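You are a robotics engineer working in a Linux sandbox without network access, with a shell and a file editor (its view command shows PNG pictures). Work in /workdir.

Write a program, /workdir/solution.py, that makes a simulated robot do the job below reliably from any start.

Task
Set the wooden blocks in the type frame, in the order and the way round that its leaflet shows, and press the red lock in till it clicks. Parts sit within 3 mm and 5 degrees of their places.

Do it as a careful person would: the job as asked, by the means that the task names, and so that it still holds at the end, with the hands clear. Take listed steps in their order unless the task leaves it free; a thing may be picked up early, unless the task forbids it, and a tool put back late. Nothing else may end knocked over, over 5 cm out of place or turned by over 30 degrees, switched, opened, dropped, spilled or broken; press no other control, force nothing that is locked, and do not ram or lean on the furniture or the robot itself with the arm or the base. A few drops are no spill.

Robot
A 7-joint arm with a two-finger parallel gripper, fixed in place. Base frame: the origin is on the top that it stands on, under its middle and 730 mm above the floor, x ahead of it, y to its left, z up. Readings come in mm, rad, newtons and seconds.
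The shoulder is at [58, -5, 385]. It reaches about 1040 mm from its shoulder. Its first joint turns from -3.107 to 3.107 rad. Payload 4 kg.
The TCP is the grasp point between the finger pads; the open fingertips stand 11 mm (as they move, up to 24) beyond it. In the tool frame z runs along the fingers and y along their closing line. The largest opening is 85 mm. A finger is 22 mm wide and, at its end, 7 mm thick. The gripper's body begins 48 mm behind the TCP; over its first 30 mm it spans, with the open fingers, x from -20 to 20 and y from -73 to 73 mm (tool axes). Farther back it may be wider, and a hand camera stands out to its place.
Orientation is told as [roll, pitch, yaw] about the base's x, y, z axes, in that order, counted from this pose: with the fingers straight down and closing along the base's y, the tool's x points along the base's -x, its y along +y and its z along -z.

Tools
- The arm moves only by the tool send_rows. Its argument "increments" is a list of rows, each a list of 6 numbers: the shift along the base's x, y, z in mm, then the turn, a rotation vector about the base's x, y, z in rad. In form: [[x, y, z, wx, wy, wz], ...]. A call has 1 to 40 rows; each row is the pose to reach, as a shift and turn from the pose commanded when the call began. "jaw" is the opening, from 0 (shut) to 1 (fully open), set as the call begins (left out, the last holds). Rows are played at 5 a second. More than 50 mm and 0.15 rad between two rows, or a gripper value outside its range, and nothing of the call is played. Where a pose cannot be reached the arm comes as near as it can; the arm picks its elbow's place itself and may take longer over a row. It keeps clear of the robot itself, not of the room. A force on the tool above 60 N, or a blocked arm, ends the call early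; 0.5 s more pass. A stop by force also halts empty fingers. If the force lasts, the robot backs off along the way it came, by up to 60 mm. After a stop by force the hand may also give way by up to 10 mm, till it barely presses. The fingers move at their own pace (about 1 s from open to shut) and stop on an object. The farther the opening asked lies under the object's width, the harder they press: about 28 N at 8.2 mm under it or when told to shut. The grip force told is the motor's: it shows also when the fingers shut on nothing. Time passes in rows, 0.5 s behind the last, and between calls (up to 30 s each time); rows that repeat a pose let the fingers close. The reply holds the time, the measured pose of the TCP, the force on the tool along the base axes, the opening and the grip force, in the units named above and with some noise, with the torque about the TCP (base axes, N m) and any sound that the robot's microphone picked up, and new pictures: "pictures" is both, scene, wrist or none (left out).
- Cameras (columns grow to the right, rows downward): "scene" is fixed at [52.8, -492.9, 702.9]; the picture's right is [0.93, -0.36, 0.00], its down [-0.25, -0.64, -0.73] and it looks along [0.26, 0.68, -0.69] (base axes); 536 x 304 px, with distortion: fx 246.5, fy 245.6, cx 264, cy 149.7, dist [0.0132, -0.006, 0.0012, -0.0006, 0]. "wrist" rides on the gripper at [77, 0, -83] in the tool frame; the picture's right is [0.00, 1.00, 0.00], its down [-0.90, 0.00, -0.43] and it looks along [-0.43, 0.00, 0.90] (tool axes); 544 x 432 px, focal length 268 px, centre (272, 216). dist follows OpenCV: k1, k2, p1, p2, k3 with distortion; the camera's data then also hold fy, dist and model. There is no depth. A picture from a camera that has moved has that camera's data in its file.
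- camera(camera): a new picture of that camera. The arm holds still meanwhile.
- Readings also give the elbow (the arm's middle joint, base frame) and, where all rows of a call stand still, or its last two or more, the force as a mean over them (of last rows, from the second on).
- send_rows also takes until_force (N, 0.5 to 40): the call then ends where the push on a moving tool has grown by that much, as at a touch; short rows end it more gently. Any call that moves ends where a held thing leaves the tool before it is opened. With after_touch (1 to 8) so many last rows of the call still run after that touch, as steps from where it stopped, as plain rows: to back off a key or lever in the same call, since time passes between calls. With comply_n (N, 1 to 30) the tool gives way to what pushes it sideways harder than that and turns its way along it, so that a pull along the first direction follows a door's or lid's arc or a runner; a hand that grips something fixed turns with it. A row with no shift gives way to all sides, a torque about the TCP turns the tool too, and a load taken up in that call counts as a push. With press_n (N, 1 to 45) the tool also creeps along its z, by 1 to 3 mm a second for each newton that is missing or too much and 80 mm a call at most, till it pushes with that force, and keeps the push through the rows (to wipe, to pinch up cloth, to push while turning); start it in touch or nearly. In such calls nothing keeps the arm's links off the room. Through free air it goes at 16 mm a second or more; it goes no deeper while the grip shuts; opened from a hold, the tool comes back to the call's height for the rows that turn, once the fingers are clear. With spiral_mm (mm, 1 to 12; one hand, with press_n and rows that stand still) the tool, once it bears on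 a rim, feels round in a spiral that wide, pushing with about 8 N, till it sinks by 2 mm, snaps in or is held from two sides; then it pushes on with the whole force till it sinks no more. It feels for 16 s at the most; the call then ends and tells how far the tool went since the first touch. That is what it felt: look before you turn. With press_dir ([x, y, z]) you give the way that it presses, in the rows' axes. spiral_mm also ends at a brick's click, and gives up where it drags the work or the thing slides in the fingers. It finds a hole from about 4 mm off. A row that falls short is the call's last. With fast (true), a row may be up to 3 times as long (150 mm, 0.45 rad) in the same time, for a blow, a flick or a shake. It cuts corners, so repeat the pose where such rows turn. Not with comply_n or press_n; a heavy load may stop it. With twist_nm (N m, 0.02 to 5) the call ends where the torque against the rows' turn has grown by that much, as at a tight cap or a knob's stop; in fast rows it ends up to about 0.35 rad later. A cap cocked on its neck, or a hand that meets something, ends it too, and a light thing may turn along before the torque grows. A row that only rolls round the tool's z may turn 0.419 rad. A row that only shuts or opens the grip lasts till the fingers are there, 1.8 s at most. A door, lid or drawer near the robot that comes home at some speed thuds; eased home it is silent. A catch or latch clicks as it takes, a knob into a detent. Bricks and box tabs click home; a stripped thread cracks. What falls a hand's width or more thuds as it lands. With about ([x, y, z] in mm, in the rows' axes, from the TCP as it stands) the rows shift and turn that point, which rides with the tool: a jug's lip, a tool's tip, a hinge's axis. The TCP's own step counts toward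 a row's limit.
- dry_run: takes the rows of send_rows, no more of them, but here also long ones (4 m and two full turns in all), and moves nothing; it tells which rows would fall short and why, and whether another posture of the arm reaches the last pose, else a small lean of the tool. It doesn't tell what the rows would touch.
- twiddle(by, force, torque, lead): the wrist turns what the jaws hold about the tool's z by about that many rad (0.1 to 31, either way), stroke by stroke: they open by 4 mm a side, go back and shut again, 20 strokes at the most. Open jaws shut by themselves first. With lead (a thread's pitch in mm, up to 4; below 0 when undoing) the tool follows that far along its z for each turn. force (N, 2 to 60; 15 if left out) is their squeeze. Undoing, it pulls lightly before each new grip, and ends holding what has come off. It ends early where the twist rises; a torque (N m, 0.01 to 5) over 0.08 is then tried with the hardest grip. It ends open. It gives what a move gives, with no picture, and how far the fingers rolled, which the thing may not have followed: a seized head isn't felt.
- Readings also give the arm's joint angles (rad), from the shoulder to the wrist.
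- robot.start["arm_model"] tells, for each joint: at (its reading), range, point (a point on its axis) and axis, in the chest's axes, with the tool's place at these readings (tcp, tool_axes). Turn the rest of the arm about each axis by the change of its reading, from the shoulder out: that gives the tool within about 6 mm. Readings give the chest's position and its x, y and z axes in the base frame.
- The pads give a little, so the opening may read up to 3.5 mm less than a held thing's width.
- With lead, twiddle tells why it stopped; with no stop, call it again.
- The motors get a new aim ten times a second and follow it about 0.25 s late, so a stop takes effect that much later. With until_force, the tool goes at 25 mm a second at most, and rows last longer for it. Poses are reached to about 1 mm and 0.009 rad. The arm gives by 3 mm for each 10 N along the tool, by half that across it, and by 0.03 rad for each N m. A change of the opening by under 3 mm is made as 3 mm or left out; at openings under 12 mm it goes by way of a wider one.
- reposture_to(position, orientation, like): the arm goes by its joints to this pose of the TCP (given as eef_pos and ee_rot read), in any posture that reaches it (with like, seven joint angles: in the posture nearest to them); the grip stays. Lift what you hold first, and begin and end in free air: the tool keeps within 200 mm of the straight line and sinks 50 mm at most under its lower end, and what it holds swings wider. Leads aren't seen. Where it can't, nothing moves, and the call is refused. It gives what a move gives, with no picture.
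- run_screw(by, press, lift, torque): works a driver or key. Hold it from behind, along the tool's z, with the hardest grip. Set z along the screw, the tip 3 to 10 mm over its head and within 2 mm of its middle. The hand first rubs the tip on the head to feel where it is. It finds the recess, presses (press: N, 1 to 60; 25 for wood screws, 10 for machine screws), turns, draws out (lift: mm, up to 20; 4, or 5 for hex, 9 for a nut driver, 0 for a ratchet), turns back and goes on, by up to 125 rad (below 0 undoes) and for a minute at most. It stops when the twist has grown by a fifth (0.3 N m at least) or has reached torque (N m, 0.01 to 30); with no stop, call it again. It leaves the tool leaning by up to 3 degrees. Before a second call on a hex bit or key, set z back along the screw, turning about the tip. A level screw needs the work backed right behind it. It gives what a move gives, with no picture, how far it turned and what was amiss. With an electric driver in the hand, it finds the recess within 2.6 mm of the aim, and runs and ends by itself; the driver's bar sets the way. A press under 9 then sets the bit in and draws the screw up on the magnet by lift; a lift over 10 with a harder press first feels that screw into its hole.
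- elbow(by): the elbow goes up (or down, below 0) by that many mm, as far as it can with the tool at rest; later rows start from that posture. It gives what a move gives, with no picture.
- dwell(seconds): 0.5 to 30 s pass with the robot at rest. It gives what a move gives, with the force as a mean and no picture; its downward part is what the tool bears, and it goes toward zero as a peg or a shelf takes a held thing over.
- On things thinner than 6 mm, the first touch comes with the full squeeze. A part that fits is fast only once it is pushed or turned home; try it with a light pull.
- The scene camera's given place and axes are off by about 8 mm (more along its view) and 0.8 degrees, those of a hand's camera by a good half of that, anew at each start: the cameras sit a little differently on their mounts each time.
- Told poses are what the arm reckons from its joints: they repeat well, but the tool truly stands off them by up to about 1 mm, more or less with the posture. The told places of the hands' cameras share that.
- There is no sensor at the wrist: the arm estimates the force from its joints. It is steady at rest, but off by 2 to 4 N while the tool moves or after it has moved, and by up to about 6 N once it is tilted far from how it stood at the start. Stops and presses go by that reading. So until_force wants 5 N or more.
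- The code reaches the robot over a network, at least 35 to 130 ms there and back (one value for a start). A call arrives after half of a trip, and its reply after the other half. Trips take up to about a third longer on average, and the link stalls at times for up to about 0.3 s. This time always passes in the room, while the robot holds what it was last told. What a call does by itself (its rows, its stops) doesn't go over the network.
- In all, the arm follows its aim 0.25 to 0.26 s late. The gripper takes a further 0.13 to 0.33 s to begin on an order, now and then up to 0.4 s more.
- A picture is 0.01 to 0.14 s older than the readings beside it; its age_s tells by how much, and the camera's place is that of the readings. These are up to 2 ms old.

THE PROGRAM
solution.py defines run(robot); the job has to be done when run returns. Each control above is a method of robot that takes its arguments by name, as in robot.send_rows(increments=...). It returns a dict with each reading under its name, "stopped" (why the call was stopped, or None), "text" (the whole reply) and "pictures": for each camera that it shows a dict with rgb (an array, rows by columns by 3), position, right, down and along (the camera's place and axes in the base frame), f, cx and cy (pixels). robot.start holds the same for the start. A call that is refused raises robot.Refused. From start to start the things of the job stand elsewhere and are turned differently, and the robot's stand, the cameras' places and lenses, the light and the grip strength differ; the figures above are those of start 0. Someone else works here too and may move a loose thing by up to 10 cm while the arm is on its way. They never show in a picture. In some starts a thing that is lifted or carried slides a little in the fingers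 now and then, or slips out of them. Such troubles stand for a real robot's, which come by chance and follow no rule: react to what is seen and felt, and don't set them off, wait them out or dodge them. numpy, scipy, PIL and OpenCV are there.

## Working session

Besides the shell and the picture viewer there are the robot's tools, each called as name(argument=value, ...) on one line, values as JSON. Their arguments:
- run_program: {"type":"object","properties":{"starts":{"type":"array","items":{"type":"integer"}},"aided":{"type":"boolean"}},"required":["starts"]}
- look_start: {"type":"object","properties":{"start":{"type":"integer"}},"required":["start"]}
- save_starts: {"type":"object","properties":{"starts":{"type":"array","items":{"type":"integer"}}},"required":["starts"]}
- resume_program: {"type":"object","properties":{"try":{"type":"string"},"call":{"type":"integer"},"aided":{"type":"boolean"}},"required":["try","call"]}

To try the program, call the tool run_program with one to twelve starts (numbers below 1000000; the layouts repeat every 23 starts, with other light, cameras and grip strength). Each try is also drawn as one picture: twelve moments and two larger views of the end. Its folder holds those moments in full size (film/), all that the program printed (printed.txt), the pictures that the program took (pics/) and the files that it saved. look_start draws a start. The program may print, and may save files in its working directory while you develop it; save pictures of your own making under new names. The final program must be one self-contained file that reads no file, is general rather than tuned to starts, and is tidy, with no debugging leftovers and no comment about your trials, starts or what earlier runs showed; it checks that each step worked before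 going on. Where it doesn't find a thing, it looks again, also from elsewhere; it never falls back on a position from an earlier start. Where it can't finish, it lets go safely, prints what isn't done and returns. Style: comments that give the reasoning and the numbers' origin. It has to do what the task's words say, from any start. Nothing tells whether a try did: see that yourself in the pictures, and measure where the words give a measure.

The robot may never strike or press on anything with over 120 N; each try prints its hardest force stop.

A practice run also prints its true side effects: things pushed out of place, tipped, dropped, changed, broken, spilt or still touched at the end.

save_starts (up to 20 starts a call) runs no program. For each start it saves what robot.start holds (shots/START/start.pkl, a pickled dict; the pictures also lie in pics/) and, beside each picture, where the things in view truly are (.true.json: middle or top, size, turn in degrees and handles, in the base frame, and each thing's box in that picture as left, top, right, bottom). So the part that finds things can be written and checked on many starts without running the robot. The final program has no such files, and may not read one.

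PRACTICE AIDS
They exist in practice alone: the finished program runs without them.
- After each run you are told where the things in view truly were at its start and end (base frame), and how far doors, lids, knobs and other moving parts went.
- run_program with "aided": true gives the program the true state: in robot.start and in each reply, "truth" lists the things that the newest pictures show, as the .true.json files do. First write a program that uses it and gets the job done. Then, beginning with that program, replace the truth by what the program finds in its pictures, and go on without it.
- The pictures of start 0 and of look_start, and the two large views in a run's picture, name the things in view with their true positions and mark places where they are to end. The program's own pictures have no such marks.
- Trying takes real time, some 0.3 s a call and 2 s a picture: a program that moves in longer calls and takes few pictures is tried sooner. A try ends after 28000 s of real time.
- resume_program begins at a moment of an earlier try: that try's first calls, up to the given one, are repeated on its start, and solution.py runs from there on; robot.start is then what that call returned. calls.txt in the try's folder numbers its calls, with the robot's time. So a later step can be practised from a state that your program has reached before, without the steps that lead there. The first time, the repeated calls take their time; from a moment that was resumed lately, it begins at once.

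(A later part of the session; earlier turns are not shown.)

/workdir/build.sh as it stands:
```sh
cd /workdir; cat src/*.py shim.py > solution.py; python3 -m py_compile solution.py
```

run_program(starts=[207,208,209,210,211,212,213,214,215,216,217,218])

```text
start 207: the program ran to its end; ended at 398 s after 213 calls; force stops 0; side effects: none; picture: runs/038_start207/film.png
truly, at the start (base frame, mm): drop block middle [492.0, 72.0, 12.0], turned 168.0 degrees; letter t block middle [320.0, 199.0, 12.0], turned -72.0 degrees; letter n block middle [662.0, 216.0, 12.0], turned -72.0 degrees; letter i block middle [174.0, -27.0, 12.0], turned 149.0 degrees; letter r block middle [612.0, 288.0, 12.0], turned -18.0 degrees; letter p block middle [302.0, -189.0, 12.0], turned -27.0 degrees; leaf block middle [342.0, -25.0, 12.0], turned -105.0 degrees; red lock middle [396.0, 66.0, 10.0], turned -51.0 degrees; type leaflet middle [230.0, 339.0, 133.0], turned 56.0 degrees
truly, at the end (base frame, mm): drop block middle [254.0, 21.0, 20.0], turned 45.0 degrees; letter t block middle [275.0, 42.0, 20.0], turned 45.0 degrees; letter n block middle [300.0, 67.0, 20.0], turned 45.0 degrees; letter i block middle [321.0, 88.0, 20.0], turned -135.0 degrees; letter r block middle [341.0, 108.0, 20.0], turned 45.0 degrees; letter p block middle [366.0, 133.0, 20.0], turned 45.0 degrees; leaf block middle [393.0, 161.0, 20.0], turned 45.0 degrees; red lock middle [419.0, 185.0, 18.0], turned 45.0 degrees; type leaflet middle [230.0, 339.0, 133.0], turned 56.0 degrees; scrap tray middle [650.0, 417.0, 13.0], turned 45.0 degrees

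start 208: the program ran to its end; ended at 317 s after 172 calls; force stops 0; side effects: none; picture: runs/038_start208/film.png
truly, at the start (base frame, mm): drop block middle [390.0, 298.0, 12.0], turned -31.0 degrees; letter t block middle [460.0, 83.0, 12.0], turned -42.0 degrees; letter n block middle [462.0, -28.0, 12.0], turned -131.0 degrees; letter i block middle [173.0, -25.0, 12.0], turned 20.0 degrees; letter r block middle [354.0, -3.0, 12.0], turned -61.0 degrees; letter p block middle [236.0, -176.0, 12.0], turned -96.0 degrees; leaf block middle [567.0, 137.0, 12.0], turned -3.0 degrees; red lock middle [285.0, -60.0, 10.0], turned 49.0 degrees
truly, at the end (base frame, mm): drop block middle [254.0, 21.0, 20.0], turned 45.0 degrees; letter t block middle [275.0, 41.0, 20.0], turned 45.0 degrees; letter n block middle [300.0, 67.0, 20.0], turned -135.0 degrees; letter i block middle [321.0, 87.0, 20.0], turned 45.0 degrees; letter r block middle [342.0, 108.0, 20.0], turned 45.0 degrees; letter p block middle [366.0, 133.0, 20.0], turned 45.0 degrees; leaf block middle [394.0, 161.0, 20.0], turned 45.0 degrees; red lock middle [419.0, 185.0, 18.0], turned -135.0 degrees; type leaflet middle [163.0, 408.0, 133.0], turned 41.0 degrees; scrap tray middle [651.0, 417.0, 13.0], turned 45.0 degrees
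truly, parts that move: kit box inner wall turns from 90 (shut) to 0 (open) degrees: 0 at the start, 0 to 0 on the way, 0 at the end; kit box wall top turns from 90 (shut) to 0 (open) degrees: -0 at the start, -0 to -0 on the way, -0 at the end

start 209: the program ran to its end; ended at 356 s after 191 calls; force stops 0; side effects: none; picture: runs/038_start209/film.png
truly, at the start (base frame, mm): drop block middle [644.0, -277.0, 12.0], turned -115.0 degrees; letter t block middle [478.0, -304.0, 12.0], turned -136.0 degrees; letter n block middle [241.0, -295.0, 12.0], turned -161.0 degrees; letter i block middle [396.0, -290.0, 12.0], turned 86.0 degrees; letter r block middle [631.0, -166.0, 12.0], turned -147.0 degrees; letter p block middle [297.0, -95.0, 12.0], turned 126.0 degrees; leaf block middle [184.0, -376.0, 12.0], turned 139.0 degrees; red lock middle [546.0, -103.0, 10.0], turned 27.0 degrees
truly, at the end (base frame, mm): drop block middle [244.0, -215.0, 20.0], turned 0.0 degrees; letter t block middle [273.0, -215.0, 20.0], turned 0.0 degrees; letter n block middle [309.0, -215.0, 20.0], turned 0.0 degrees; letter i block middle [339.0, -215.0, 20.0], turned 180.0 degrees; letter r block middle [367.0, -215.0, 20.0], turned 0.0 degrees; letter p block middle [403.0, -216.0, 20.0], turned 0.0 degrees; leaf block middle [442.0, -215.0, 20.0], turned 0.0 degrees; red lock middle [477.0, -215.0, 18.0], turned 0.0 degrees; type leaflet middle [432.0, 70.0, 133.0], turned -4.0 degrees; scrap tray middle [805.0, -215.0, 13.0], turned 0.0 degrees

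start 210: the program ran to its end; ended at 300 s after 163 calls; force stops 0; side effects: none; picture: runs/038_start210/film.png
truly, at the start (base frame, mm): drop block middle [358.0, 434.0, 12.0], turned -107.0 degrees; letter t block middle [93.0, 319.0, 12.0], turned 85.0 degrees; letter n block middle [183.0, 452.0, 12.0], turned 132.0 degrees; letter i block middle [585.0, 315.0, 12.0], turned -43.0 degrees; letter r block middle [468.0, 182.0, 12.0], turned -139.0 degrees; letter p block middle [571.0, 477.0, 12.0], turned -126.0 degrees; leaf block middle [475.0, 484.0, 12.0], turned 122.0 degrees; red lock middle [282.0, 404.0, 10.0], turned 67.0 degrees; type leaflet middle [454.0, 16.0, 133.0], turned -175.0 degrees
truly, at the end (base frame, mm): drop block middle [456.0, 315.0, 20.0], turned -180.0 degrees; letter t block middle [427.0, 315.0, 20.0], turned -180.0 degrees; letter n block middle [391.0, 315.0, 20.0], turned 0.0 degrees; letter i block middle [361.0, 315.0, 20.0], turned 0.0 degrees; letter r block middle [333.0, 315.0, 20.0], turned 180.0 degrees; letter p block middle [297.0, 315.0, 20.0], turned 180.0 degrees; leaf block middle [258.0, 315.0, 20.0], turned 180.0 degrees; red lock middle [223.0, 315.0, 18.0], turned 0.0 degrees; scrap tray middle [-105.0, 315.0, 13.0], turned -180.0 degrees; type leaflet middle [454.0, 16.0, 133.0], turned -175.0 degrees
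truly, parts that move: kit box inner wall turns from 90 (shut) to 0 (open) degrees: 0 at the start, 0 to 0 on the way, 0 at the end; kit box wall top turns from 90 (shut) to 0 (open) degrees: -0 at the start, -0 to -0 on the way, -0 at the end; kit box front wall turns from 90 (shut) to 0 (open) degrees: -0 at the start, -0 to -0 on the way, -0 at the end; kit box left front ear turns from 90 (shut) to 0 (open) degrees: -0 at the start, -0 to -0 on the way, -0 at the end

start 211: the program ran to its end; ended at 374 s after 186 calls; force stops 0; side effects: none; picture: runs/038_start211/film.png
truly, at the start (base frame, mm): drop block middle [599.0, 73.0, 12.0], turned 82.0 degrees; letter t block middle [556.0, 180.0, 12.0], turned 65.0 degrees; letter n block middle [356.0, 156.0, 12.0], turned -51.0 degrees; letter i block middle [247.0, -68.0, 12.0], turned -114.0 degrees; letter r block middle [473.0, 319.0, 12.0], turned 94.0 degrees; letter p block middle [477.0, 67.0, 12.0], turned -84.0 degrees; leaf block middle [461.0, -85.0, 12.0], turned 142.0 degrees; red lock middle [592.0, 243.0, 10.0], turned -140.0 degrees
truly, at the end (base frame, mm): drop block middle [289.0, -14.0, 20.0], turned 45.0 degrees; letter t block middle [311.0, 6.0, 20.0], turned 45.0 degrees; letter n block middle [336.0, 31.0, 20.0], turned 45.0 degrees; letter i block middle [356.0, 52.0, 20.0], turned -135.0 degrees; letter r block middle [376.0, 72.0, 20.0], turned 45.0 degrees; letter p block middle [401.0, 97.0, 20.0], turned 45.0 degrees; leaf block middle [429.0, 125.0, 20.0], turned 45.0 degrees; red lock middle [454.0, 150.0, 18.0], turned -135.0 degrees; type leaflet middle [252.0, 314.0, 133.0], turned 48.0 degrees; scrap tray middle [686.0, 382.0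, 13.0], turned 45.0 degrees
truly, parts that move: kit box inner wall turns from 90 (shut) to 0 (open) degrees: 0 at the start, 0 to 0 on the way, 0 at the end

start 212: the program ran to its end; ended at 390 s after 217 calls; force stops 0; side effects: none; picture: runs/038_start212/film.png
truly, at the start (base frame, mm): drop block middle [703.0, 283.0, 12.0], turned -144.0 degrees; letter t block middle [390.0, 351.0, 12.0], turned -73.0 degrees; letter n block middle [426.0, 98.0, 12.0], turned -47.0 degrees; letter i block middle [197.0, 95.0, 12.0], turned -102.0 degrees; letter r block middle [582.0, 105.0, 12.0], turned -136.0 degrees; letter p block middle [505.0, 89.0, 12.0], turned 47.0 degrees; leaf block middle [247.0, 184.0, 12.0], turned -111.0 degrees; red lock middle [619.0, 347.0, 10.0], turned -138.0 degrees
truly, at the end (base frame, mm): drop block middle [289.0, 56.0, 20.0], turned 45.0 degrees; letter t block middle [310.0, 77.0, 20.0], turned 45.0 degrees; letter n block middle [335.0, 102.0, 20.0], turned 45.0 degrees; letter i block middle [356.0, 122.0, 20.0], turned -135.0 degrees; letter r block middle [376.0, 142.0, 20.0], turned 45.0 degrees; letter p block middle [401.0, 167.0, 20.0], turned 45.0 degrees; leaf block middle [429.0, 196.0, 20.0], turned 45.0 degrees; red lock middle [454.0, 221.0, 18.0], turned -135.0 degrees; type leaflet middle [204.0, 465.0, 133.0], turned 40.0 degrees; scrap tray middle [686.0, 453.0, 13.0], turned 45.0 degrees

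start 213: the program ran to its end; ended at 354 s after 194 calls; force stops 0; side effects: none; picture: runs/038_start213/film.png
truly, at the start (base frame, mm): drop block middle [192.0, 439.0, 12.0], turned 78.0 degrees; letter t block middle [375.0, 413.0, 12.0], turned -157.0 degrees; letter n block middle [367.0, 570.0, 12.0], turned -162.0 degrees; letter i block middle [331.0, 91.0, 12.0], turned -66.0 degrees; letter r block middle [113.0, 393.0, 12.0], turned -158.0 degrees; letter p block middle [188.0, 95.0, 12.0], turned 74.0 degrees; leaf block middle [420.0, 269.0, 12.0], turned 155.0 degrees; red lock middle [456.0, 543.0, 10.0], turned 144.0 degrees; blue ink middle [385.0, -115.0, 14.0], turned 110.0 degrees
truly, at the end (base frame, mm): drop block middle [265.0, 194.0, 20.0], turned 90.0 degrees; letter t block middle [265.0, 223.0, 20.0], turned 90.0 degrees; letter n block middle [265.0, 259.0, 20.0], turned -90.0 degrees; letter i block middle [265.0, 289.0, 20.0], turned 90.0 degrees; letter r block middle [265.0, 317.0, 20.0], turned 90.0 degrees; letter p block middle [265.0, 352.0, 20.0], turned 90.0 degrees; leaf block middle [265.0, 392.0, 20.0], turned 90.0 degrees; red lock middle [265.0, 427.0, 18.0], turned -90.0 degrees; scrap tray middle [265.0, 755.0, 13.0], turned 90.0 degrees
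truly, parts that move: kit box inner wall turns from 90 (shut) to 0 (open) degrees: 0 at the start, 0 to 0 on the way, 0 at the end; kit box wall top turns from 90 (shut) to 0 (open) degrees: -0 at the start, -0 to -0 on the way, -0 at the end

start 214: the program ran to its end; ended at 469 s after 247 calls; force stops 0; side effects: none; picture: runs/038_start214/film.png
truly, at the start (base frame, mm): drop block middle [581.0, 2.0, 12.0], turned -48.0 degrees; letter t block middle [471.0, 472.0, 12.0], turned -149.0 degrees; letter n block middle [720.0, 144.0, 12.0], turned 150.0 degrees; letter i block middle [261.0, -56.0, 12.0], turned -60.0 degrees; letter r block middle [570.0, 78.0, 12.0], turned -50.0 degrees; letter p block middle [179.0, -17.0, 12.0], turned -141.0 degrees; leaf block middle [431.0, -51.0, 12.0], turned -176.0 degrees; red lock middle [580.0, 299.0, 10.0], turned 120.0 degrees; blue ink middle [191.0, -283.0, 14.0], turned 65.0 degrees
truly, at the end (base frame, mm): drop block middle [325.0, 21.0, 20.0], turned 45.0 degrees; letter t block middle [346.0, 41.0, 20.0], turned 45.0 degrees; letter n block middle [370.0, 67.0, 20.0], turned -135.0 degrees; letter i block middle [391.0, 87.0, 20.0], turned 45.0 degrees; letter r block middle [411.0, 107.0, 20.0], turned 45.0 degrees; letter p block middle [436.0, 133.0, 20.0], turned 45.0 degrees; leaf block middle [465.0, 161.0, 20.0], turned 45.0 degrees; red lock middle [489.0, 185.0, 18.0], turned -135.0 degrees; type leaflet middle [309.0, 233.0, 133.0], turned 46.0 degrees; scrap tray middle [721.0, 417.0, 13.0], turned 45.0 degrees
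truly, parts that move: kit box inner wall turns from 90 (shut) to 0 (open) degrees: 0 at the start, 0 to 0 on the way, 0 at the end; kit box wall top turns from 90 (shut) to 0 (open) degrees: -0 at the start, -0 to -0 on the way, -0 at the end; kit box front wall turns from 90 (shut) to 0 (open) degrees: -0 at the start, -0 to -0 on the way, -0 at the end; kit box left front ear turns from 90 (shut) to 0 (open) degrees: -0 at the start, -0 to -0 on the way, -0 at the end

start 215: the program ran to its end; ended at 311 s after 173 calls; force stops 0; side effects: none; picture: runs/038_start215/film.png
truly, at the start (base frame, mm): drop block middle [285.0, 439.0, 12.0], turned -92.0 degrees; letter t block middle [34.0, 499.0, 12.0], turned -88.0 degrees; letter n block middle [200.0, 477.0, 12.0], turned -55.0 degrees; letter i block middle [291.0, 193.0, 12.0], turned -54.0 degrees; letter r block middle [484.0, 181.0, 12.0], turned 16.0 degrees; letter p block middle [589.0, 481.0, 12.0], turned -115.0 degrees; leaf block middle [386.0, 422.0, 12.0], turned 18.0 degrees; red lock middle [95.0, 276.0, 10.0], turned 81.0 degrees; scrap tray middle [-105.0, 315.0, 13.0], turned 180.0 degrees; long clamp bar middle [-290.0, 455.0, 5.0], turned -178.0 degrees
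truly, at the end (base frame, mm): drop block middle [456.0, 315.0, 20.0], turned 180.0 degrees; letter t block middle [427.0, 315.0, 20.0], turned 180.0 degrees; letter n block middle [391.0, 315.0, 20.0], turned 180.0 degrees; letter i block middle [361.0, 315.0, 20.0], turned -180.0 degrees; letter r block middle [333.0, 315.0, 20.0], turned -180.0 degrees; letter p block middle [298.0, 315.0, 20.0], turned 180.0 degrees; leaf block middle [258.0, 315.0, 20.0], turned 180.0 degrees; red lock middle [223.0, 315.0, 18.0], turned 0.0 degrees; scrap tray middle [-105.0, 315.0, 13.0], turned 180.0 degrees; type leaflet middle [466.0, 35.0, 133.0], turned 180.0 degrees
truly, parts that move: kit box inner wall turns from 90 (shut) to 0 (open) degrees: 0 at the start, 0 to 0 on the way, 0 at the end; kit box wall top turns from 90 (shut) to 0 (open) degrees: -0 at the start, -0 to -0 on the way, -0 at the end; kit box left front ear turns from 90 (shut) to 0 (open) degrees: -0 at the start, -0 to -0 on the way, -0 at the end; kit box front wall turns from 90 (shut) to 0 (open) degrees: -0 at the start, -0 to -0 on the way, -0 at the end

start 216: the program ran to its end; ended at 326 s after 178 calls; force stops 0; side effects: none; picture: runs/038_start216/film.png
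truly, at the start (base frame, mm): drop block middle [218.0, 402.0, 12.0], turned 94.0 degrees; letter t block middle [79.0, 436.0, 12.0], turned 164.0 degrees; letter n block middle [416.0, 405.0, 12.0], turned 171.0 degrees; letter i block middle [306.0, 435.0, 12.0], turned 118.0 degrees; letter r block middle [303.0, 198.0, 12.0], turned 100.0 degrees; letter p block middle [380.0, 197.0, 12.0], turned 22.0 degrees; leaf block middle [634.0, 419.0, 12.0], turned -72.0 degrees; red lock middle [197.0, 461.0, 10.0], turned -84.0 degrees; type leaflet middle [450.0, 31.0, 133.0], turned 174.0 degrees; green tape middle [780.0, 345.0, 10.0], turned 180.0 degrees; mini squeegee middle [846.0, 255.0, 9.0], turned -96.0 degrees
truly, at the end (base frame, mm): drop block middle [456.0, 315.0, 20.0], turned 180.0 degrees; letter t block middle [427.0, 315.0, 20.0], turned 180.0 degrees; letter n block middle [391.0, 315.0, 20.0], turned 180.0 degrees; letter i block middle [362.0, 315.0, 20.0], turned 180.0 degrees; letter r block middle [334.0, 315.0, 20.0], turned 180.0 degrees; letter p block middle [298.0, 315.0, 20.0], turned 180.0 degrees; leaf block middle [259.0, 315.0, 20.0], turned -180.0 degrees; red lock middle [223.0, 315.0, 18.0], turned -180.0 degrees; scrap tray middle [-105.0, 315.0, 13.0], turned 180.0 degrees; type leaflet middle [450.0, 31.0, 133.0], turned 174.0 degrees
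truly, parts that move: kit box inner wall turns from 90 (shut) to 0 (open) degrees: 0 at the start, 0 to 0 on the way, 0 at the end; kit box wall top turns from 90 (shut) to 0 (open) degrees: -0 at the start, -0 to -0 on the way, -0 at the end; kit box front wall turns from 90 (shut) to 0 (open) degrees: -0 at the start, -0 to -0 on the way, -0 at the end; kit box right front ear turns from 90 (shut) to 0 (open) degrees: -0 at the start, -0 to -0 on the way, -0 at the end

start 217: the program ran to its end; ended at 331 s after 184 calls; force stops 0; side effects: none; picture: runs/038_start217/film.png
truly, at the start (base frame, mm): drop block middle [634.0, 129.0, 12.0], turned -165.0 degrees; letter t block middle [512.0, 91.0, 12.0], turned -89.0 degrees; letter n block middle [556.0, 14.0, 12.0], turned 10.0 degrees; letter i block middle [179.0, 81.0, 12.0], turned -79.0 degrees; letter r block middle [509.0, 367.0, 12.0], turned -65.0 degrees; letter p block middle [414.0, -50.0, 12.0], turned 21.0 degrees; leaf block middle [446.0, 13.0, 12.0], turned -135.0 degrees; red lock middle [303.0, 169.0, 10.0], turned -174.0 degrees; type leaflet middle [224.0, 316.0, 133.0], turned 54.0 degrees; scrap tray middle [686.0, 382.0, 13.0], turned 45.0 degrees
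truly, at the end (base frame, mm): drop block middle [290.0, -14.0, 20.0], turned 45.0 degrees; letter t block middle [310.0, 6.0, 20.0], turned 45.0 degrees; letter n block middle [335.0, 31.0, 20.0], turned 45.0 degrees; letter i block middle [356.0, 52.0, 20.0], turned -135.0 degrees; letter r block middle [376.0, 72.0, 20.0], turned 45.0 degrees; letter p block middle [401.0, 98.0, 20.0], turned 45.0 degrees; leaf block middle [429.0, 125.0, 20.0], turned 45.0 degrees; red lock middle [454.0, 150.0, 18.0], turned -135.0 degrees; type leaflet middle [224.0, 316.0, 133.0], turned 54.0 degrees; scrap tray middle [686.0, 382.0, 13.0], turned 45.0 degrees

start 218: the program ran to its end; ended at 353 s after 193 calls; force stops 0; side effects: none; picture: runs/038_start218/film.png
truly, at the start (base frame, mm): drop block middle [595.0, 392.0, 12.0], turned 25.0 degrees; letter t block middle [707.0, 275.0, 12.0], turned 66.0 degrees; letter n block middle [561.0, 12.0, 12.0], turned -89.0 degrees; letter i block middle [289.0, 151.0, 12.0], turned 33.0 degrees; letter r block middle [602.0, 232.0, 12.0], turned 116.0 degrees; letter p block middle [391.0, -157.0, 12.0], turned 120.0 degrees; leaf block middle [452.0, -43.0, 12.0], turned -36.0 degrees; red lock middle [591.0, 87.0, 10.0], turned 175.0 degrees; type leaflet middle [276.0, 388.0, 133.0], turned 39.0 degrees
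truly, at the end (base frame, mm): drop block middle [325.0, 21.0, 20.0], turned 45.0 degrees; letter t block middle [345.0, 42.0, 20.0], turned 45.0 degrees; letter n block middle [371.0, 67.0, 20.0], turned 45.0 degrees; letter i block middle [392.0, 87.0, 20.0], turned 45.0 degrees; letter r block middle [412.0, 107.0, 20.0], turned 45.0 degrees; letter p block middle [436.0, 133.0, 20.0], turned 45.0 degrees; leaf block middle [464.0, 161.0, 20.0], turned 45.0 degrees; red lock middle [489.0, 185.0, 18.0], turned -135.0 degrees; type leaflet middle [276.0, 388.0, 133.0], turned 39.0 degrees; scrap tray middle [721.0, 417.0, 13.0], turned 45.0 degrees
```

```bash
cd /workdir; ls; cat final.sh dev.sh lint.py; wc -l src/*.py
```

```text
__pycache__
build.sh
cal.py
cal2.py
cal3.py
dev.py
dev.sh
dv.py
ed.py
exp19.py
final.sh
lib0.py
lint.py
pics
rep.py
rp.py
runs
shim.py
shots
sol_final1.py
solution.py
src
src_v1
src_v2
src_v3
src_v4
src_v5
src_v6
src_v7
src_v8
start0
t1.py
t10.py
t11.py
t12.py
t13.py
t14.py
t15.py
t16.py
t17.py
t18.py
t19.py
t2.py
t20.py
t21.py
t22.py
t23.py
t24.py
t25.py
t26.py
t27.py
t28.py
t29.py
t3.py
t30.py
t31.py
t32.py
t33.py
t34.py
t35.py
t36.py
t37.py
t38.py
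t39.py
t4.py
t40.py
t41.py
t42.py
t43.py
t44.py
t45.py
t46.py
t47.py
t48.py
t49.py
t5.py
t50.py
t51.py
t52.py
t53.py
t54.py
t55.py
t56.py
t57.py
t58.py
t59.py
t6.py
t7.py
t8.py
t9.py
tmp
cd /workdir; cat src/*.py | grep -v '^ *note(' > solution.py; python3 -m py_compile solution.py
cd /workdir; sh build.sh; sed -i "s/for _ in range(80):/for _ in range(${1:-24}):/" solution.py
import ast,re,builtins,collections
s=open('solution.py').read(); t=ast.parse(s)
words=collections.Counter(re.findall(r'[A-Za-z_]\w*',s))
for n in ast.walk(t):
    if isinstance(n,(ast.FunctionDef,ast.ClassDef)) and words[n.name]<2 and not n.name.startswith('__'): print('unused def',n.name)
    if isinstance(n,ast.FunctionDef):
        st={m.id for m in ast.walk(n) if isinstance(m,ast.Name) and isinstance(m.ctx,ast.Store)}|{a.arg for a in n.args.args}
        ld={m.id for m in ast.walk(n) if isinstance(m,ast.Name) and isinstance(m.ctx,ast.Load)}
        u=st-ld-{'_','self','cls'}
        if u: print('unused local',n.name,u)
    if isinstance(n,ast.Attribute) and isinstance(n.ctx,ast.Store) and words[n.attr]<2: print('unused attr',n.attr)
defined={m.id for m in ast.walk(t) if isinstance(m,ast.Name) and isinstance(m.ctx,ast.Store)}|{n.name for n in ast.walk(t) if isinstance(n,(ast.FunctionDef,ast.ClassDef))}|{a.arg for n in ast.walk(t) if isinstance(n,ast.arguments) for a in n.args+[x for x in (n.vararg,n.kwarg) if x]}|set(dir(builtins))|{'np','cv2','copy','functools','itertools','Rotation','why'}
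print('undefined',{m.id for m in ast.walk(t) if isinstance(m,ast.Name)}-defined)
for n in t.body:
    if isinstance(n,ast.Assign):
        for m in ast.walk(n.targets[0]):
            if isinstance(m,ast.Name) and words[m.id]<2: print('unused const',m.id)
print('lines',s.count('\n'),'longest',max(map(len,s.split('\n'))), [w for w in ('note','truth','open(','pickle','trial','debug') if w in s])
  310 src/a_model.py
  256 src/b_vision.py
  286 src/c_parts.py
  198 src/d_arm.py
  377 src/e_plan.py
  534 src/f_job.py
 1961 total
```

```bash
cd /workdir; cat src/a_model.py src/b_vision.py
```

```text
"""Set the wood type in its frame as the leaflet shows, and press the red lock home.

The leaflet reads "set mirror-wise, from the left": drop, T, N, I, R, P, leaf, all
upright when the frame's brass pin is on the right, and last the lock, onto the pin.

The program finds the frame, calibrates the hand camera on it, and then takes part
after part: look, grip by the two ends, measure how it sits in the fingers, lower it
into the channel by feel, slide it up to its neighbour, look again.  A part that can't
go straight in (out of the wrist's range, hemmed in, tumbled) is first set down afresh;
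one that is moved or lost is sought again.  The row is looked over before it is locked.

Lengths are mm, angles rad, forces N.  A pose is a 4 x 4 matrix in the base frame.
"""
import copy
import functools
import itertools

import cv2
import numpy as np
from scipy.spatial.transform import Rotation

# ---------------------------------------------------------------- poses

X, Y, Z = np.eye(3)


def pose(shift=(0, 0, 0), turn=(0, 0, 0)):
    """The pose with this shift and this rotation vector."""
    T = np.eye(4)
    T[:3, :3] = cv2.Rodrigues(np.array(turn, float))[0]
    T[:3, 3] = shift
    return T


def flat(x, y, z, yaw):
    return pose((x, y, z), (0, 0, yaw))


def inverse(T):
    out = np.eye(4)
    out[:3, :3] = T[:3, :3].T
    out[:3, 3] = -T[:3, 3] @ T[:3, :3]
    return out


def apply(T, points):
    return np.asarray(points, float) @ T[:3, :3].T + T[:3, 3]


def shifted(T, by):
    out = T.copy()
    out[:3, 3] += by
    return out


def turned(T, by):
    """The pose turned about its own origin by a rotation vector in base axes."""
    out = pose(turn=by) @ T
    out[:3, 3] = T[:3, 3]
    return out


def turn_of(T):
    return Rotation.from_matrix(T[:3, :3]).as_rotvec()


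def yaw_of(T):
    return np.arctan2(T[1, 0], T[0, 0])


def tilt_of(T):
    return np.arccos(np.clip(T[2, 2], -1, 1))


def wrap(angle):
    return (angle + np.pi) % (2 * np.pi) - np.pi


def gap(A, B):
    """Distance and angle between two poses."""
    return np.linalg.norm(A[:3, 3] - B[:3, 3]), np.linalg.norm(turn_of(inverse(A) @ B))


def unit(v):
    return v / (np.linalg.norm(v, axis=-1, keepdims=True) + 1e-12)


CUBE = np.array(list(itertools.product((-1, 1), repeat=3)), float)


def loft(spacing, a, b):
    """Points filling the solid between two rectangles, each (x from, to, y from, to, z)."""
    a, b, points = np.array(a, float), np.array(b, float), []

    def between(low, high):
        return np.linspace(low, high, int(np.ceil(abs(high - low) / spacing)) + 1)

    for z in between(a[4], b[4]):
        x0, x1, y0, y1, _ = a + (b - a) * (z - a[4]) / (b[4] - a[4])
        points += itertools.product(between(x0, x1), between(y0, y1), [z])
    return np.array(points)


class Box:
    """A cuboid between two corners given in the axes of a pose."""

    def __init__(self, T, low, high):
        self.into = inverse(T @ pose(np.add(low, high) / 2))
        self.half = np.subtract(high, low) / 2

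    def distance(self, points):
        """Signed distance of points from the surface, below 0 inside."""
        x, y, z = d = np.abs(self.into[:3, :3] @ points.T + self.into[:3, 3:]) - self.half[:, None]
        return np.sqrt((np.maximum(d, 0) ** 2).sum(0)) + np.minimum(np.maximum(np.maximum(x, y), z), 0)

    def hides(self, eye, points):
        """Which points lie behind the box, seen from the eye (slab test)."""
        start = apply(self.into, eye)
        way = apply(self.into, points) - start + 1e-9
        a, b = (-self.half - start) / way, (self.half - start) / way
        enter, leave = np.minimum(a, b).max(-1), np.maximum(a, b).min(-1)
        return (enter < leave) & (enter < 0.99) & (leave > 0)


class Post:
    """An upright cylinder."""

    def __init__(self, x, y, radius, bottom, top):
        self.x, self.y, self.radius, self.bottom, self.top = x, y, radius, bottom, top

    def distance(self, points):
        x, y, z = points.T
        return np.maximum(np.hypot(x - self.x, y - self.y) - self.radius,
                          np.maximum(self.bottom - z, z - self.top))


# ---------------------------------------------------------------- the things of the job
# Sizes are those of the things themselves: outlines measured in calibrated hand-camera
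# pictures, heights by touch.  A part's origin is its middle; x runs along the row
# toward the pin, y toward the top of the letter, z out of the printing face.

LENGTH, BODY, RELIEF = 50.0, 21.0, 2.3
NEUTRAL, WOOD, RUDDY, UNKNOWN = range(4)        # colour classes; ruddy is pink or red


def arc(x, y, radius, start, end, n=7):
    a = np.radians(np.linspace(start, end, n))
    return list(zip(x + radius * np.cos(a), y + radius * np.sin(a)))


def along_outline(outline, spacing):
    """Points on a closed polygon's sides, clear of its corners, and the sides' directions."""
    points, ways = [], []
    for a, b in zip(outline, np.roll(outline, -1, axis=0)):
        n = max(1, int(np.linalg.norm(b - a) / spacing))
        points += [a + (b - a) * (i + 1) / (n + 1) for i in range(n)]
        ways += [unit(b - a)] * n
    return np.array(points), np.array(ways)


class Part:
    """A block or the lock.  The glyph is its outline (anticlockwise), then any hole (clockwise)."""

    def __init__(self, name, width, glyph=(), ink=UNKNOWN, colour=WOOD, either_way=False, bevel=0.1):
        self.name, self.width, self.ink, self.colour = name, width, ink, colour
        self.either_way = either_way            # the same after half a turn
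        self.bevel = bevel                      # its rounded edges show this far inside its size
        self.half = np.array([width, LENGTH, BODY]) / 2
        self.corners = CUBE * self.half
        w, l, h = self.half
        self.body = loft(12, (-w, w, -l, l, -h), (-w, w, -l, l, h))
        self.glyph = [np.c_[g, np.full(len(g), BODY / 2)] for g in glyph]

    def box(self, T):
        return Box(T, -self.half, self.half + (RELIEF if self.glyph else 0) * Z)

    def lowest(self, T):
        """The height of its lowest point at a pose."""
        return apply(T, np.vstack([self.corners, *(g + RELIEF * Z for g in self.glyph)]))[:, 2].min()

    def edges(self, eye):
        """The edges seen from the eye: points, directions, and the brighter side if it is known."""
        points, ways, brighter = [], [], []
        steps = np.linspace(-0.8, 0.8, 11)[:, None]
        for axis, s, t in itertools.product(range(3), (-1, 1), (-1, 1)):
            way, a, b = np.roll(np.eye(3), -axis, axis=0) * [[1], [s], [t]]
            middle = (a + b) * (self.half - self.bevel)
            low, high = sorted(unit(eye - middle) @ n for n in (a, b))
            # A face seen at a grazing angle has two edges too close to tell apart.
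            if high > 0.15 and not 0 < low < 0.15:
                points.append(middle + steps * way * self.half)
                ways.append(np.tile(way, (len(steps), 1)))
                brighter.append(np.zeros((len(steps), 3)))
        if unit(eye)[2] > 0.3:
            for outline in self.glyph:
                p, w = along_outline(outline, 3.0)
                # The relief's walls are inked: where they show, the ink ends at their foot.
                p[np.sum(np.cross(w, Z) * (eye - p), axis=1) < 0, 2] += RELIEF
                points.append(p)
                ways.append(w)
                brighter.append(np.cross(w, Z))
        return np.vstack(points), np.vstack(ways), np.vstack(brighter)


BLOCKS = [
    Part("drop", 27, [[(0, 19)] + arc(0, -8, 9.6, 159, 381, 10)], ink=RUDDY),
    Part("T", 31, [[(13, 20), (-13, 20), (-13, 12.5), (-3.75, 12.5), (-3.75, -20), (3.75, -20),
                    (3.75, 12.5), (13, 12.5)]]),
    Part("N", 40, [[(17.5, 20), (10.3, 20), (-10, -7.2), (-10, 20), (-17.5, 20), (-17.5, -20),
                    (-10.3, -20), (10, 7.2), (10, -20), (17.5, -20)]], either_way=True),
    Part("I", 19, [[(3.75, 20), (-3.75, 20), (-3.75, -20), (3.75, -20)]], either_way=True),
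    Part("R", 37, [[(16, 20)] + arc(-3.5, 7.5, 12.5, 90, 264)
                   + [(-15.2, -20), (-7.2, -20), (2.8, -5), (8.5, -5), (8.5, -20), (16, -20)],
                   [(8.5, 2.5)] + arc(-3.5, 7.5, 5, 270, 90, 5) + [(8.5, 12.5)]]),
    Part("P", 34, [[(14.5, 20)] + arc(-2, 7.5, 12.5, 90, 270) + [(7, -5), (7, -20), (14.5, -20)],
                   [(7, 2.5)] + arc(-2, 7.5, 5, 270, 90, 5) + [(7, 12.5)]]),
    Part("leaf", 44, [[(-10.5, 17.6), (-12.4, 10.5), (-11.9, 4.3), (-9.3, -2), (-4.6, -7),
                       (1, -10.5), (6.3, -11.6), (10.8, -19.3), (12.8, -17.7), (8.4, -9.5),
                       (9.4, -2.6), (8.3, 3.7), (5.4, 9.3), (0.4, 14.3), (-5.3, 17.1)]], ink=RUDDY),
]
LOCK = Part("lock", 24, colour=RUDDY, either_way=True, bevel=0.3)
PARTS = BLOCKS + [LOCK]

# The frame: origin on the bench under its middle, x toward the pin, y toward the leaflet.
FLOOR, RIM = 8.0, 18.0                          # heights of the channel's floor and of its rim
INNER, OUTER, PLATE = (129.4, 25.5), (141.4, 37.5), (163.4, 43.5)       # half sizes
PIN_X, PIN_TOP = 117.0, 21.0


class FrameShape:
    """The frame's edges, with the way the brightness steps across each."""

    @staticmethod
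    def edges(eye):
        points, ways, brighter = [], [], []
        for (a, b), facing in ((INNER, -1), (OUTER, 1)):
            p, w = along_outline(np.array([(a, b, RIM), (-a, b, RIM), (-a, -b, RIM), (a, -b, RIM)]),
                                 4.0)
            normal = np.cross(w, Z) * facing
            slant = np.sum(unit(eye - p) * normal, axis=1)
            # The rim's top is darker than the plate, and its walls are darker still.  A wall
            # under 1.5 pixels wide (of 268 to the radian) is lost in the blur.
            wide = slant * (RIM - FLOOR) / np.linalg.norm(eye - p, axis=1) > 1.5 / 268
            for chosen, drop, sign in ((slant < 0, 0, 1), (wide, 0, -1), (wide, RIM - FLOOR, 1)):
                points.append(p[chosen] - drop * Z)
                ways.append(w[chosen])
                brighter.append(normal[chosen] * sign)
        return np.vstack(points), np.vstack(ways), np.vstack(brighter)

    @staticmethod
    def boxes(T):
        (a, b), (c, d) = INNER, OUTER
        return [Box(T, (-c, b, 0), (c, d, RIM)), Box(T, (-c, -d, 0), (c, -b, RIM)),
                Box(T, (a, -d, 0), (c, d, RIM)), Box(T, (-c, -d, 0), (-a, d, RIM)),
                Box(T, (-PLATE[0], -PLATE[1], 0), (*PLATE, FLOOR))]


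class Leaflet:
    """A 420 x 297 sheet on a stand.  Origin in the middle of its foot, y the way it leans."""

    SLOPE = pose(6 * Z, np.radians(61) * X)     # its lower edge stands 6 above the bench

    @classmethod
    def edges(cls, eye):
        p, w = along_outline(np.array([(210, 0, 0), (210, 297, 0), (-210, 297, 0), (-210, 0, 0.0)]), 8)
        return apply(cls.SLOPE, p), apply(cls.SLOPE, w), apply(cls.SLOPE, np.cross(Z, w))

    @classmethod
    def box(cls, T):
        """The sheet and the stand behind it, a little larger for the fit's error."""
        return Box(T @ cls.SLOPE, (-212, -8, -175), (212, 299, 1))


# ---------------------------------------------------------------- the robot

# Its stand, measured in its pictures, with 3 mm to spare: a plate that overhangs the bench,
# the foot under it, and the arm's column and the mast with its flange on it.
OVERHANG = Box(np.eye(4), (-92, -128, 66), (124, 218, 104))
STAND = [OVERHANG, Post(0, 0, 120, -10, 80), Post(60, 0, 60, 80, 440),
         Post(-55, 170, 36, 80, 1200), Post(-55, 170, 47, 80, 113)]

FINGER = 11.0                                   # half a finger's width
CAMERA = np.array([77.0, 0.0, -83.0])


def tip_reach(opening):
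    """How far the fingertips stand beyond the TCP: they swing on an arc (felt on the bench)."""
    return np.interp(opening, (0, 17, 34, 51, 68, 85), (24.0, 24.3, 23.1, 21.0, 17.0, 11.0))


def finger_pieces(opening):
    """The convex pieces of both fingers, as points in tool axes."""
    h, tip = opening / 2, tip_reach(opening)
    knuckle = (-20, 20, 5, max(h + 31, 68), -52)
    pieces = [loft(5.5, (-FINGER, FINGER, h, h + 7.5, tip), (-FINGER, FINGER, h, h + 7.5, tip - 39)),
              loft(8, (-7.5, 7.5, h + 7, h + 12, tip - 6), (-8, 8, h + 7, h + 19, tip - 36)),
              loft(14, (-19, 19, h - 3, h + 22, tip - 38), knuckle),
              loft(20, knuckle, (-20, 20, 0, 73, -78))]
    return pieces + [p * (1, -1, 1) for p in pieces]


@functools.lru_cache(maxsize=None)
def hand_points(opening):
    """The fingers, the palm, the wrist up to its bend, the camera, and two housings on the wrist."""
    return np.vstack(finger_pieces(opening) + [
        loft(25, (-38, 38, -45, 45, -78), (-45, 45, -45, 45, -160)),
        loft(45, (-45, 45, -45, 45, -160), (-50, 50, -60, 60, -330)),
        apply(pose(CAMERA, -0.445 * Y), loft(14, (-14, 14, -14, 14, 0), (-14, 14, -14, 14, -28))),
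        loft(25, (50, 72, -47, 47, -138), (50, 72, -47, 47, -163)),
        loft(22, (-56, -56, -22, 22, -82), (-56, -56, -22, 22, -120))])

# ---------------------------------------------------------------- pictures

def sample(image, uv, how=cv2.INTER_LINEAR):
    """The image at a list or a grid of pixel positions."""
    values = cv2.remap(image, np.array(uv, np.float32, ndmin=3), None, how)
    return values if uv.ndim == 3 else values[0]


def fill(image, polygons, value):
    cv2.fillPoly(image, [np.round(p * 16).astype(np.int32) for p in polygons], value, shift=4)


def hull(uv):
    return cv2.convexHull(uv.astype(np.float32))[:, 0]


def colour_classes(rgb):
    """Sort pixels into neutral, wood and ruddy by their ratios of red to green and to blue."""
    log = np.log(cv2.GaussianBlur(rgb, (0, 0), 0.6) + 12)
    rb, rg = log[..., 0] - log[..., 2], log[..., 0] - log[..., 1]
    # The bench is grey, so the pale pixels tell this camera's colour cast.
    pale = (np.abs(rb) < 0.35) & (np.abs(rg) < 0.2) & (log[..., 1] >= np.median(log[..., 1]))
    if pale.any():
        rb, rg = rb - np.median(rb[pale]), rg - np.median(rg[pale])
    # Log ratios (rb, rg) are about: wood (0.75, 0.22), pink (0.5, 1.0), red (1.2, 1.1).
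    # The limits lie near half way from grey, where a blurred edge has its middle.
    classes = np.full(rb.shape, NEUTRAL, np.uint8)
    classes[rb > 0.33] = WOOD
    classes[(rg > 0.25) & (rg > 0.2 + 0.4 * rb)] = RUDDY
    return classes


class View:
    """A picture and where it was taken from."""

    def __init__(self, picture, mount=np.eye(4), tool=None, opening=None):
        axes = np.array([picture[k] for k in ("right", "down", "along")], float).T
        self.told = pose(picture["position"], Rotation.from_matrix(axes).as_rotvec())
        self.pose = self.told @ mount
        self.focal = np.array([picture["f"], picture.get("fy", picture["f"])])
        self.centre = np.array([picture["cx"], picture["cy"]]) - 0.5    # to pixel middles
        self.k1 = picture["dist"][0] if "dist" in picture else 0.0      # the other terms are tiny
        self.rgb = np.asarray(picture["rgb"], np.float32)
        self.grey = np.log(self.rgb.mean(axis=2) + 12)
        self.open = np.zeros(self.grey.shape, np.uint8)                 # 1 where the room shows
        self.open[3:-3, 3:-3] = 1
        if tool is not None:
            for piece in finger_pieces(opening):
                fill(self.open, [hull(self.project(apply(tool, piece)))], 0)
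            self.open = cv2.erode(self.open, np.ones((5, 5), np.uint8))
        self.screens = [OVERHANG]                                       # boxes that block the sight
        self.classes = np.where(self.open, colour_classes(self.rgb), UNKNOWN).astype(np.uint8)

    @property
    def eye(self):
        return self.pose[:3, 3]

    def project(self, points, camera=None):
        """Pixels of points; those behind the camera fall far outside the picture."""
        camera = self.pose if camera is None else camera
        p = (points - camera[:3, 3]) @ camera[:3, :3]
        xy = p[..., :2] / np.maximum(p[..., 2:], np.abs(p[..., :2]).max(-1, keepdims=True) / 4 + 1e-9)
        if self.k1:
            xy = xy * (1 + self.k1 * np.sum(xy ** 2, axis=-1, keepdims=True))
        return xy * self.focal + self.centre

    def on_level(self, uv, z):
        """Where a pixel's ray meets the level z (hand camera, which has no distortion)."""
        ray = self.pose[:3, :3] @ np.append((uv - self.centre) / self.focal, 1)
        return self.eye + ray * (z - self.eye[2]) / min(ray[2], -1e-3)

    def shows(self, points, blockers=()):
        seen = sample(self.open, self.project(points), cv2.INTER_NEAREST) > 0
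        for box in (*self.screens, *blockers):
            seen &= ~box.hides(self.eye, points)
        return seen

    def share(self, point, colour):
        """How much of a level 4 mm patch round a point has this colour."""
        patch = point + np.array([(x, y, 0) for x in (-2, 0, 2) for y in (-2, 0, 2)])
        return np.mean(sample(self.classes, self.project(patch), cv2.INTER_NEAREST) == colour)

    def from_above(self, T, xs, ys, blockers=()):
        """Log brightness and visibility on a grid in the plane z = 0 of a pose."""
        grid = apply(T, np.stack(np.broadcast_arrays(xs[None, :], ys[:, None], 0.0), axis=-1))
        return sample(self.grey, self.project(grid)), self.shows(grid, blockers)


# ---------------------------------------------------------------- fitting a shape to its edges

def find_edges(view, shape, T, reach, blockers=()):
    """Seek a shape's edges within reach pixels of where the pose T puts them.

    Gives the points found (in the shape's axes), their pixels, the edges' normals in the
    picture, and how many points should have been visible.
    """
    points, ways, brighter = shape.edges(apply(inverse(T), view.eye))
    world = apply(T, points)
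    seen = view.shows(world, blockers)
    if not seen.any():
        return np.zeros((0, 3)), np.zeros((0, 2)), np.zeros((0, 2)), 0
    points = points[seen]
    uv = view.project(world[seen])
    way = unit(view.project(apply(T, points + ways[seen])) - uv)
    normal = way[:, ::-1] * (-1, 1)
    steps = np.arange(-reach - 1, reach + 1.01, 0.5)
    line = uv[:, None] + steps[None, :, None] * normal[:, None]
    profile = sum(sample(view.rgb, line + side * way[:, None], cv2.INTER_CUBIC)
                  for side in (-1.2, 0, 1.2)) / 3
    slope = profile[:, 2:] - profile[:, :-2]
    toward = view.project(apply(T, points + brighter[seen])) - uv
    signed = slope.sum(axis=2) * np.sign(np.sum(toward * normal, axis=1))[:, None] / np.sqrt(3)
    slope = np.where(brighter[seen].any(axis=1)[:, None], signed, np.linalg.norm(slope, axis=2))
    before, here, after, steps = slope[:, :-2], slope[:, 1:-1], slope[:, 2:], steps[2:-2]
    # Peaks of 6 grey levels a pixel stand out from the grain; of those, near ones are preferred.
    merit = np.where((here >= before) & (here >= after) & (here > 6),
                     here * np.exp(-(steps / reach) ** 2), 0)
    at = np.arange(len(uv)), merit.argmax(axis=1)
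    offset = steps[at[1]] + 0.25 * (before[at] - after[at]) / np.minimum(
        before[at] - 2 * here[at] + after[at], -1e-6)
    found = merit[at] > 0
    return points[found], (uv + offset[:, None] * normal)[found], normal[found], len(uv)


def solve(misfit, x, spread, scale):
    """One robust Gauss-Newton round for the pixel misfits; x is expected within +-spread of 0."""
    r = misfit(x)
    J = np.array([(misfit(x + 1e-5 * e) - r) / 1e-5 for e in np.eye(len(x))]).T
    prior, step = np.diag(1 / np.square(spread)), np.zeros(len(x))
    weight = np.ones(len(r))
    for _ in range(8):
        step = -np.linalg.solve(J.T @ (J * weight[:, None]) + prior, J.T @ (weight * r) + prior @ x)
        weight = 1 / (1 + ((r + J @ step) / scale) ** 2)
    return x + step, r + J @ step


def fit_pose(views, shape, T, spread, blockers=(), reaches=(4, 3, 2, 1.5), axes=np.eye(4)):
    """Fit a pose to edges.  spread: how far it may shift along and turn about those axes.

    Gives the pose and the share of the visible edge points that lie within a pixel of it.
    """
    def moved(x):
        return shifted(turned(T, axes[:3, :3] @ x[3:]), axes[:3, :3] @ x[:3])

    def misfit(x):
        return np.concatenate([np.sum((v.project(apply(moved(x), p)) - uv) * n, axis=1)
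                               for v, (p, uv, n, _) in zip(views, found)])

    x = np.zeros(6)
    for reach in reaches:
        found = [find_edges(v, shape, moved(x), reach, blockers) for v in views]
        if sum(len(f[0]) for f in found) < 15:
            return T, 0.0
        x, rest = solve(misfit, x, spread, reach / 4)
    return moved(x), np.sum(np.abs(rest) < 1) / sum(f[3] for f in found)


# Shares of edge points that fit.  A true pose has some 0.9; chance edges bear out a false one
# by up to a half.  It takes more to believe in a new pose than to keep an old one.
KEEP, BELIEVE = 0.55, 0.75


def on_bench(shift, turn):
    """The spread of a thing that lies level at a known height."""
    return np.array([shift, shift, 0.01, 1e-4, 1e-4, turn])


# ---------------------------------------------------------------- finding the frame

def spot_frame(view):
    """The likeliest place of the frame in one picture, and a score up to 1.

    Seen from above, the rim is a closed dark line with brighter ground on both sides.
    """
    pitch = 2.5
    axis = np.arange(-800, 801, pitch)
    grey, visible = view.from_above(pose((0, 0, RIM)), axis, axis)
    grey = np.where(visible, cv2.GaussianBlur(grey, (0, 0), 0.7), np.nan).astype(np.float32)
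    # The frame has to lie where the arm can work in it.
    radius = np.hypot(axis[None, :], axis[:, None])
    long, short = (int(round((i + o) / 2 / pitch)) for i, o in zip(INNER, OUTER))
    middle = (len(axis) - 1) / 2
    best = (-1.0, None)
    for degrees in np.arange(0, 180, 2.5):
        spin = cv2.getRotationMatrix2D((middle, middle), degrees, 1)
        image = cv2.warpAffine(grey, spin, grey.shape, borderValue=np.nan)
        sides = []
        for across, apart, size in ((0, short, (2 * long, 1)), (1, long, (1, 2 * short))):
            flank = np.minimum(np.roll(image, 6, across), np.roll(image, -6, across))
            # Capped, so that a long faint line counts for more than a short black one.
            line = cv2.blur(np.nan_to_num(np.clip((flank - image) / 0.2, -1, 1)), size)
            sides.append([np.roll(line, s * apart, across) for s in (-1, 1)])
        score = 0.7 * np.minimum(*sides[0]) + 0.15 * (sides[1][0] + sides[1][1])
        score[(radius < 200) | (radius > 650)] = -1
        row, column = np.unravel_index(score.argmax(), score.shape)
        if score[row, column] > best[0]:
            T = pose(turn=np.radians(degrees) * Z) @ pose((axis[column], axis[row], 0))
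            best = (score[row, column], T)
    return best


def snap(views, shape, T, along, across):
    """Slide a shape over calibrated views, by up to so many mm, to where its edges agree best."""
    for dx, dy, step, turn in ((along, across, 2.0, 0.015), (3, 3, 1.0, 0.004)):
        shifts = np.array([(x, y, 0) for x in np.arange(-dx, dx + 0.1, step)
                           for y in np.arange(-dy, dy + 0.1, step)])
        yaws = turn * np.arange(-4, 5)
        score = np.zeros((len(yaws), len(shifts)))
        for view in views:
            points, _, brighter = shape.edges(apply(inverse(T), view.eye))
            seen = view.shows(apply(T, points))
            if not seen.any():
                continue
            points, brighter = points[seen], brighter[seen]
            up = unit(view.project(apply(T, points + brighter)) - view.project(apply(T, points)))
            grey = cv2.GaussianBlur(view.grey, (0, 0), 0.8)
            for row, yaw in zip(score, yaws):
                uv = view.project(apply(T, apply(pose(turn=yaw * Z), points) + shifts[:, None]))
                row += np.clip(sample(grey, uv + up) - sample(grey, uv - up), -0.2, 0.2).sum(1)
        i, j = np.unravel_index(score.argmax(), score.shape)
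        T = T @ pose(shifts[j], yaws[i] * Z)
    return T


def brass_at(views, point):
    """How yellow a point is, as the mean over the views that show it."""
    return np.mean([v.share(point, WOOD) for v in views if v.shows(point + 2 * CUBE).all()] or [0])


def find_leaflet(views, frame):
    """A score up to 1, and the middle of the leaflet's foot (x along it, y toward the wall).

    It is a straight step from the grey bench up to white paper, 420 long, behind the frame.
    """
    pitch, across = 2.0, 5                      # a step over 10 mm allows for the views' errors
    xs, ys = np.arange(-500, 501, pitch), np.arange(44, 341, pitch)
    # The dark frame and shadows make steps too.  So the frame is left out, and nothing
    # counts as much darker than the bench, which fills most of a picture.
    dark = Box(frame, (-PLATE[0] - 8, -PLATE[1], 0), (PLATE[0] + 8, PLATE[1] + 5, RIM))
    darkest = [np.median(view.grey[view.open > 0]) - 0.15 for view in views]
    best = (-np.inf, None)
    for yaw in np.radians(np.arange(-24, 25, 1.5)):
        T = frame @ pose(turn=yaw * Z)
        total, count = 0, 0
        for view, limit in zip(views, darkest):
            grey, visible = view.from_above(shifted(T, Leaflet.SLOPE[:3, 3]), xs, ys, [dark])
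            grey, seen = np.maximum(grey, limit), visible[across:] & visible[:-across]
            total = total + np.clip((grey[across:] - grey[:-across]) / 0.25, -1, 1) * seen
            count = count + seen
        score = cv2.blur((total / np.maximum(count, 1)).astype(np.float32), (int(420 / pitch), 1),
                         borderType=cv2.BORDER_CONSTANT)
        row, column = np.unravel_index(score.argmax(), score.shape)
        if score[row, column] > best[0]:
            best = (score[row, column], T @ pose((xs[column], ys[row + across // 2], 0)))
    return best[0], snap(views, Leaflet, best[1], 50, 6)
```

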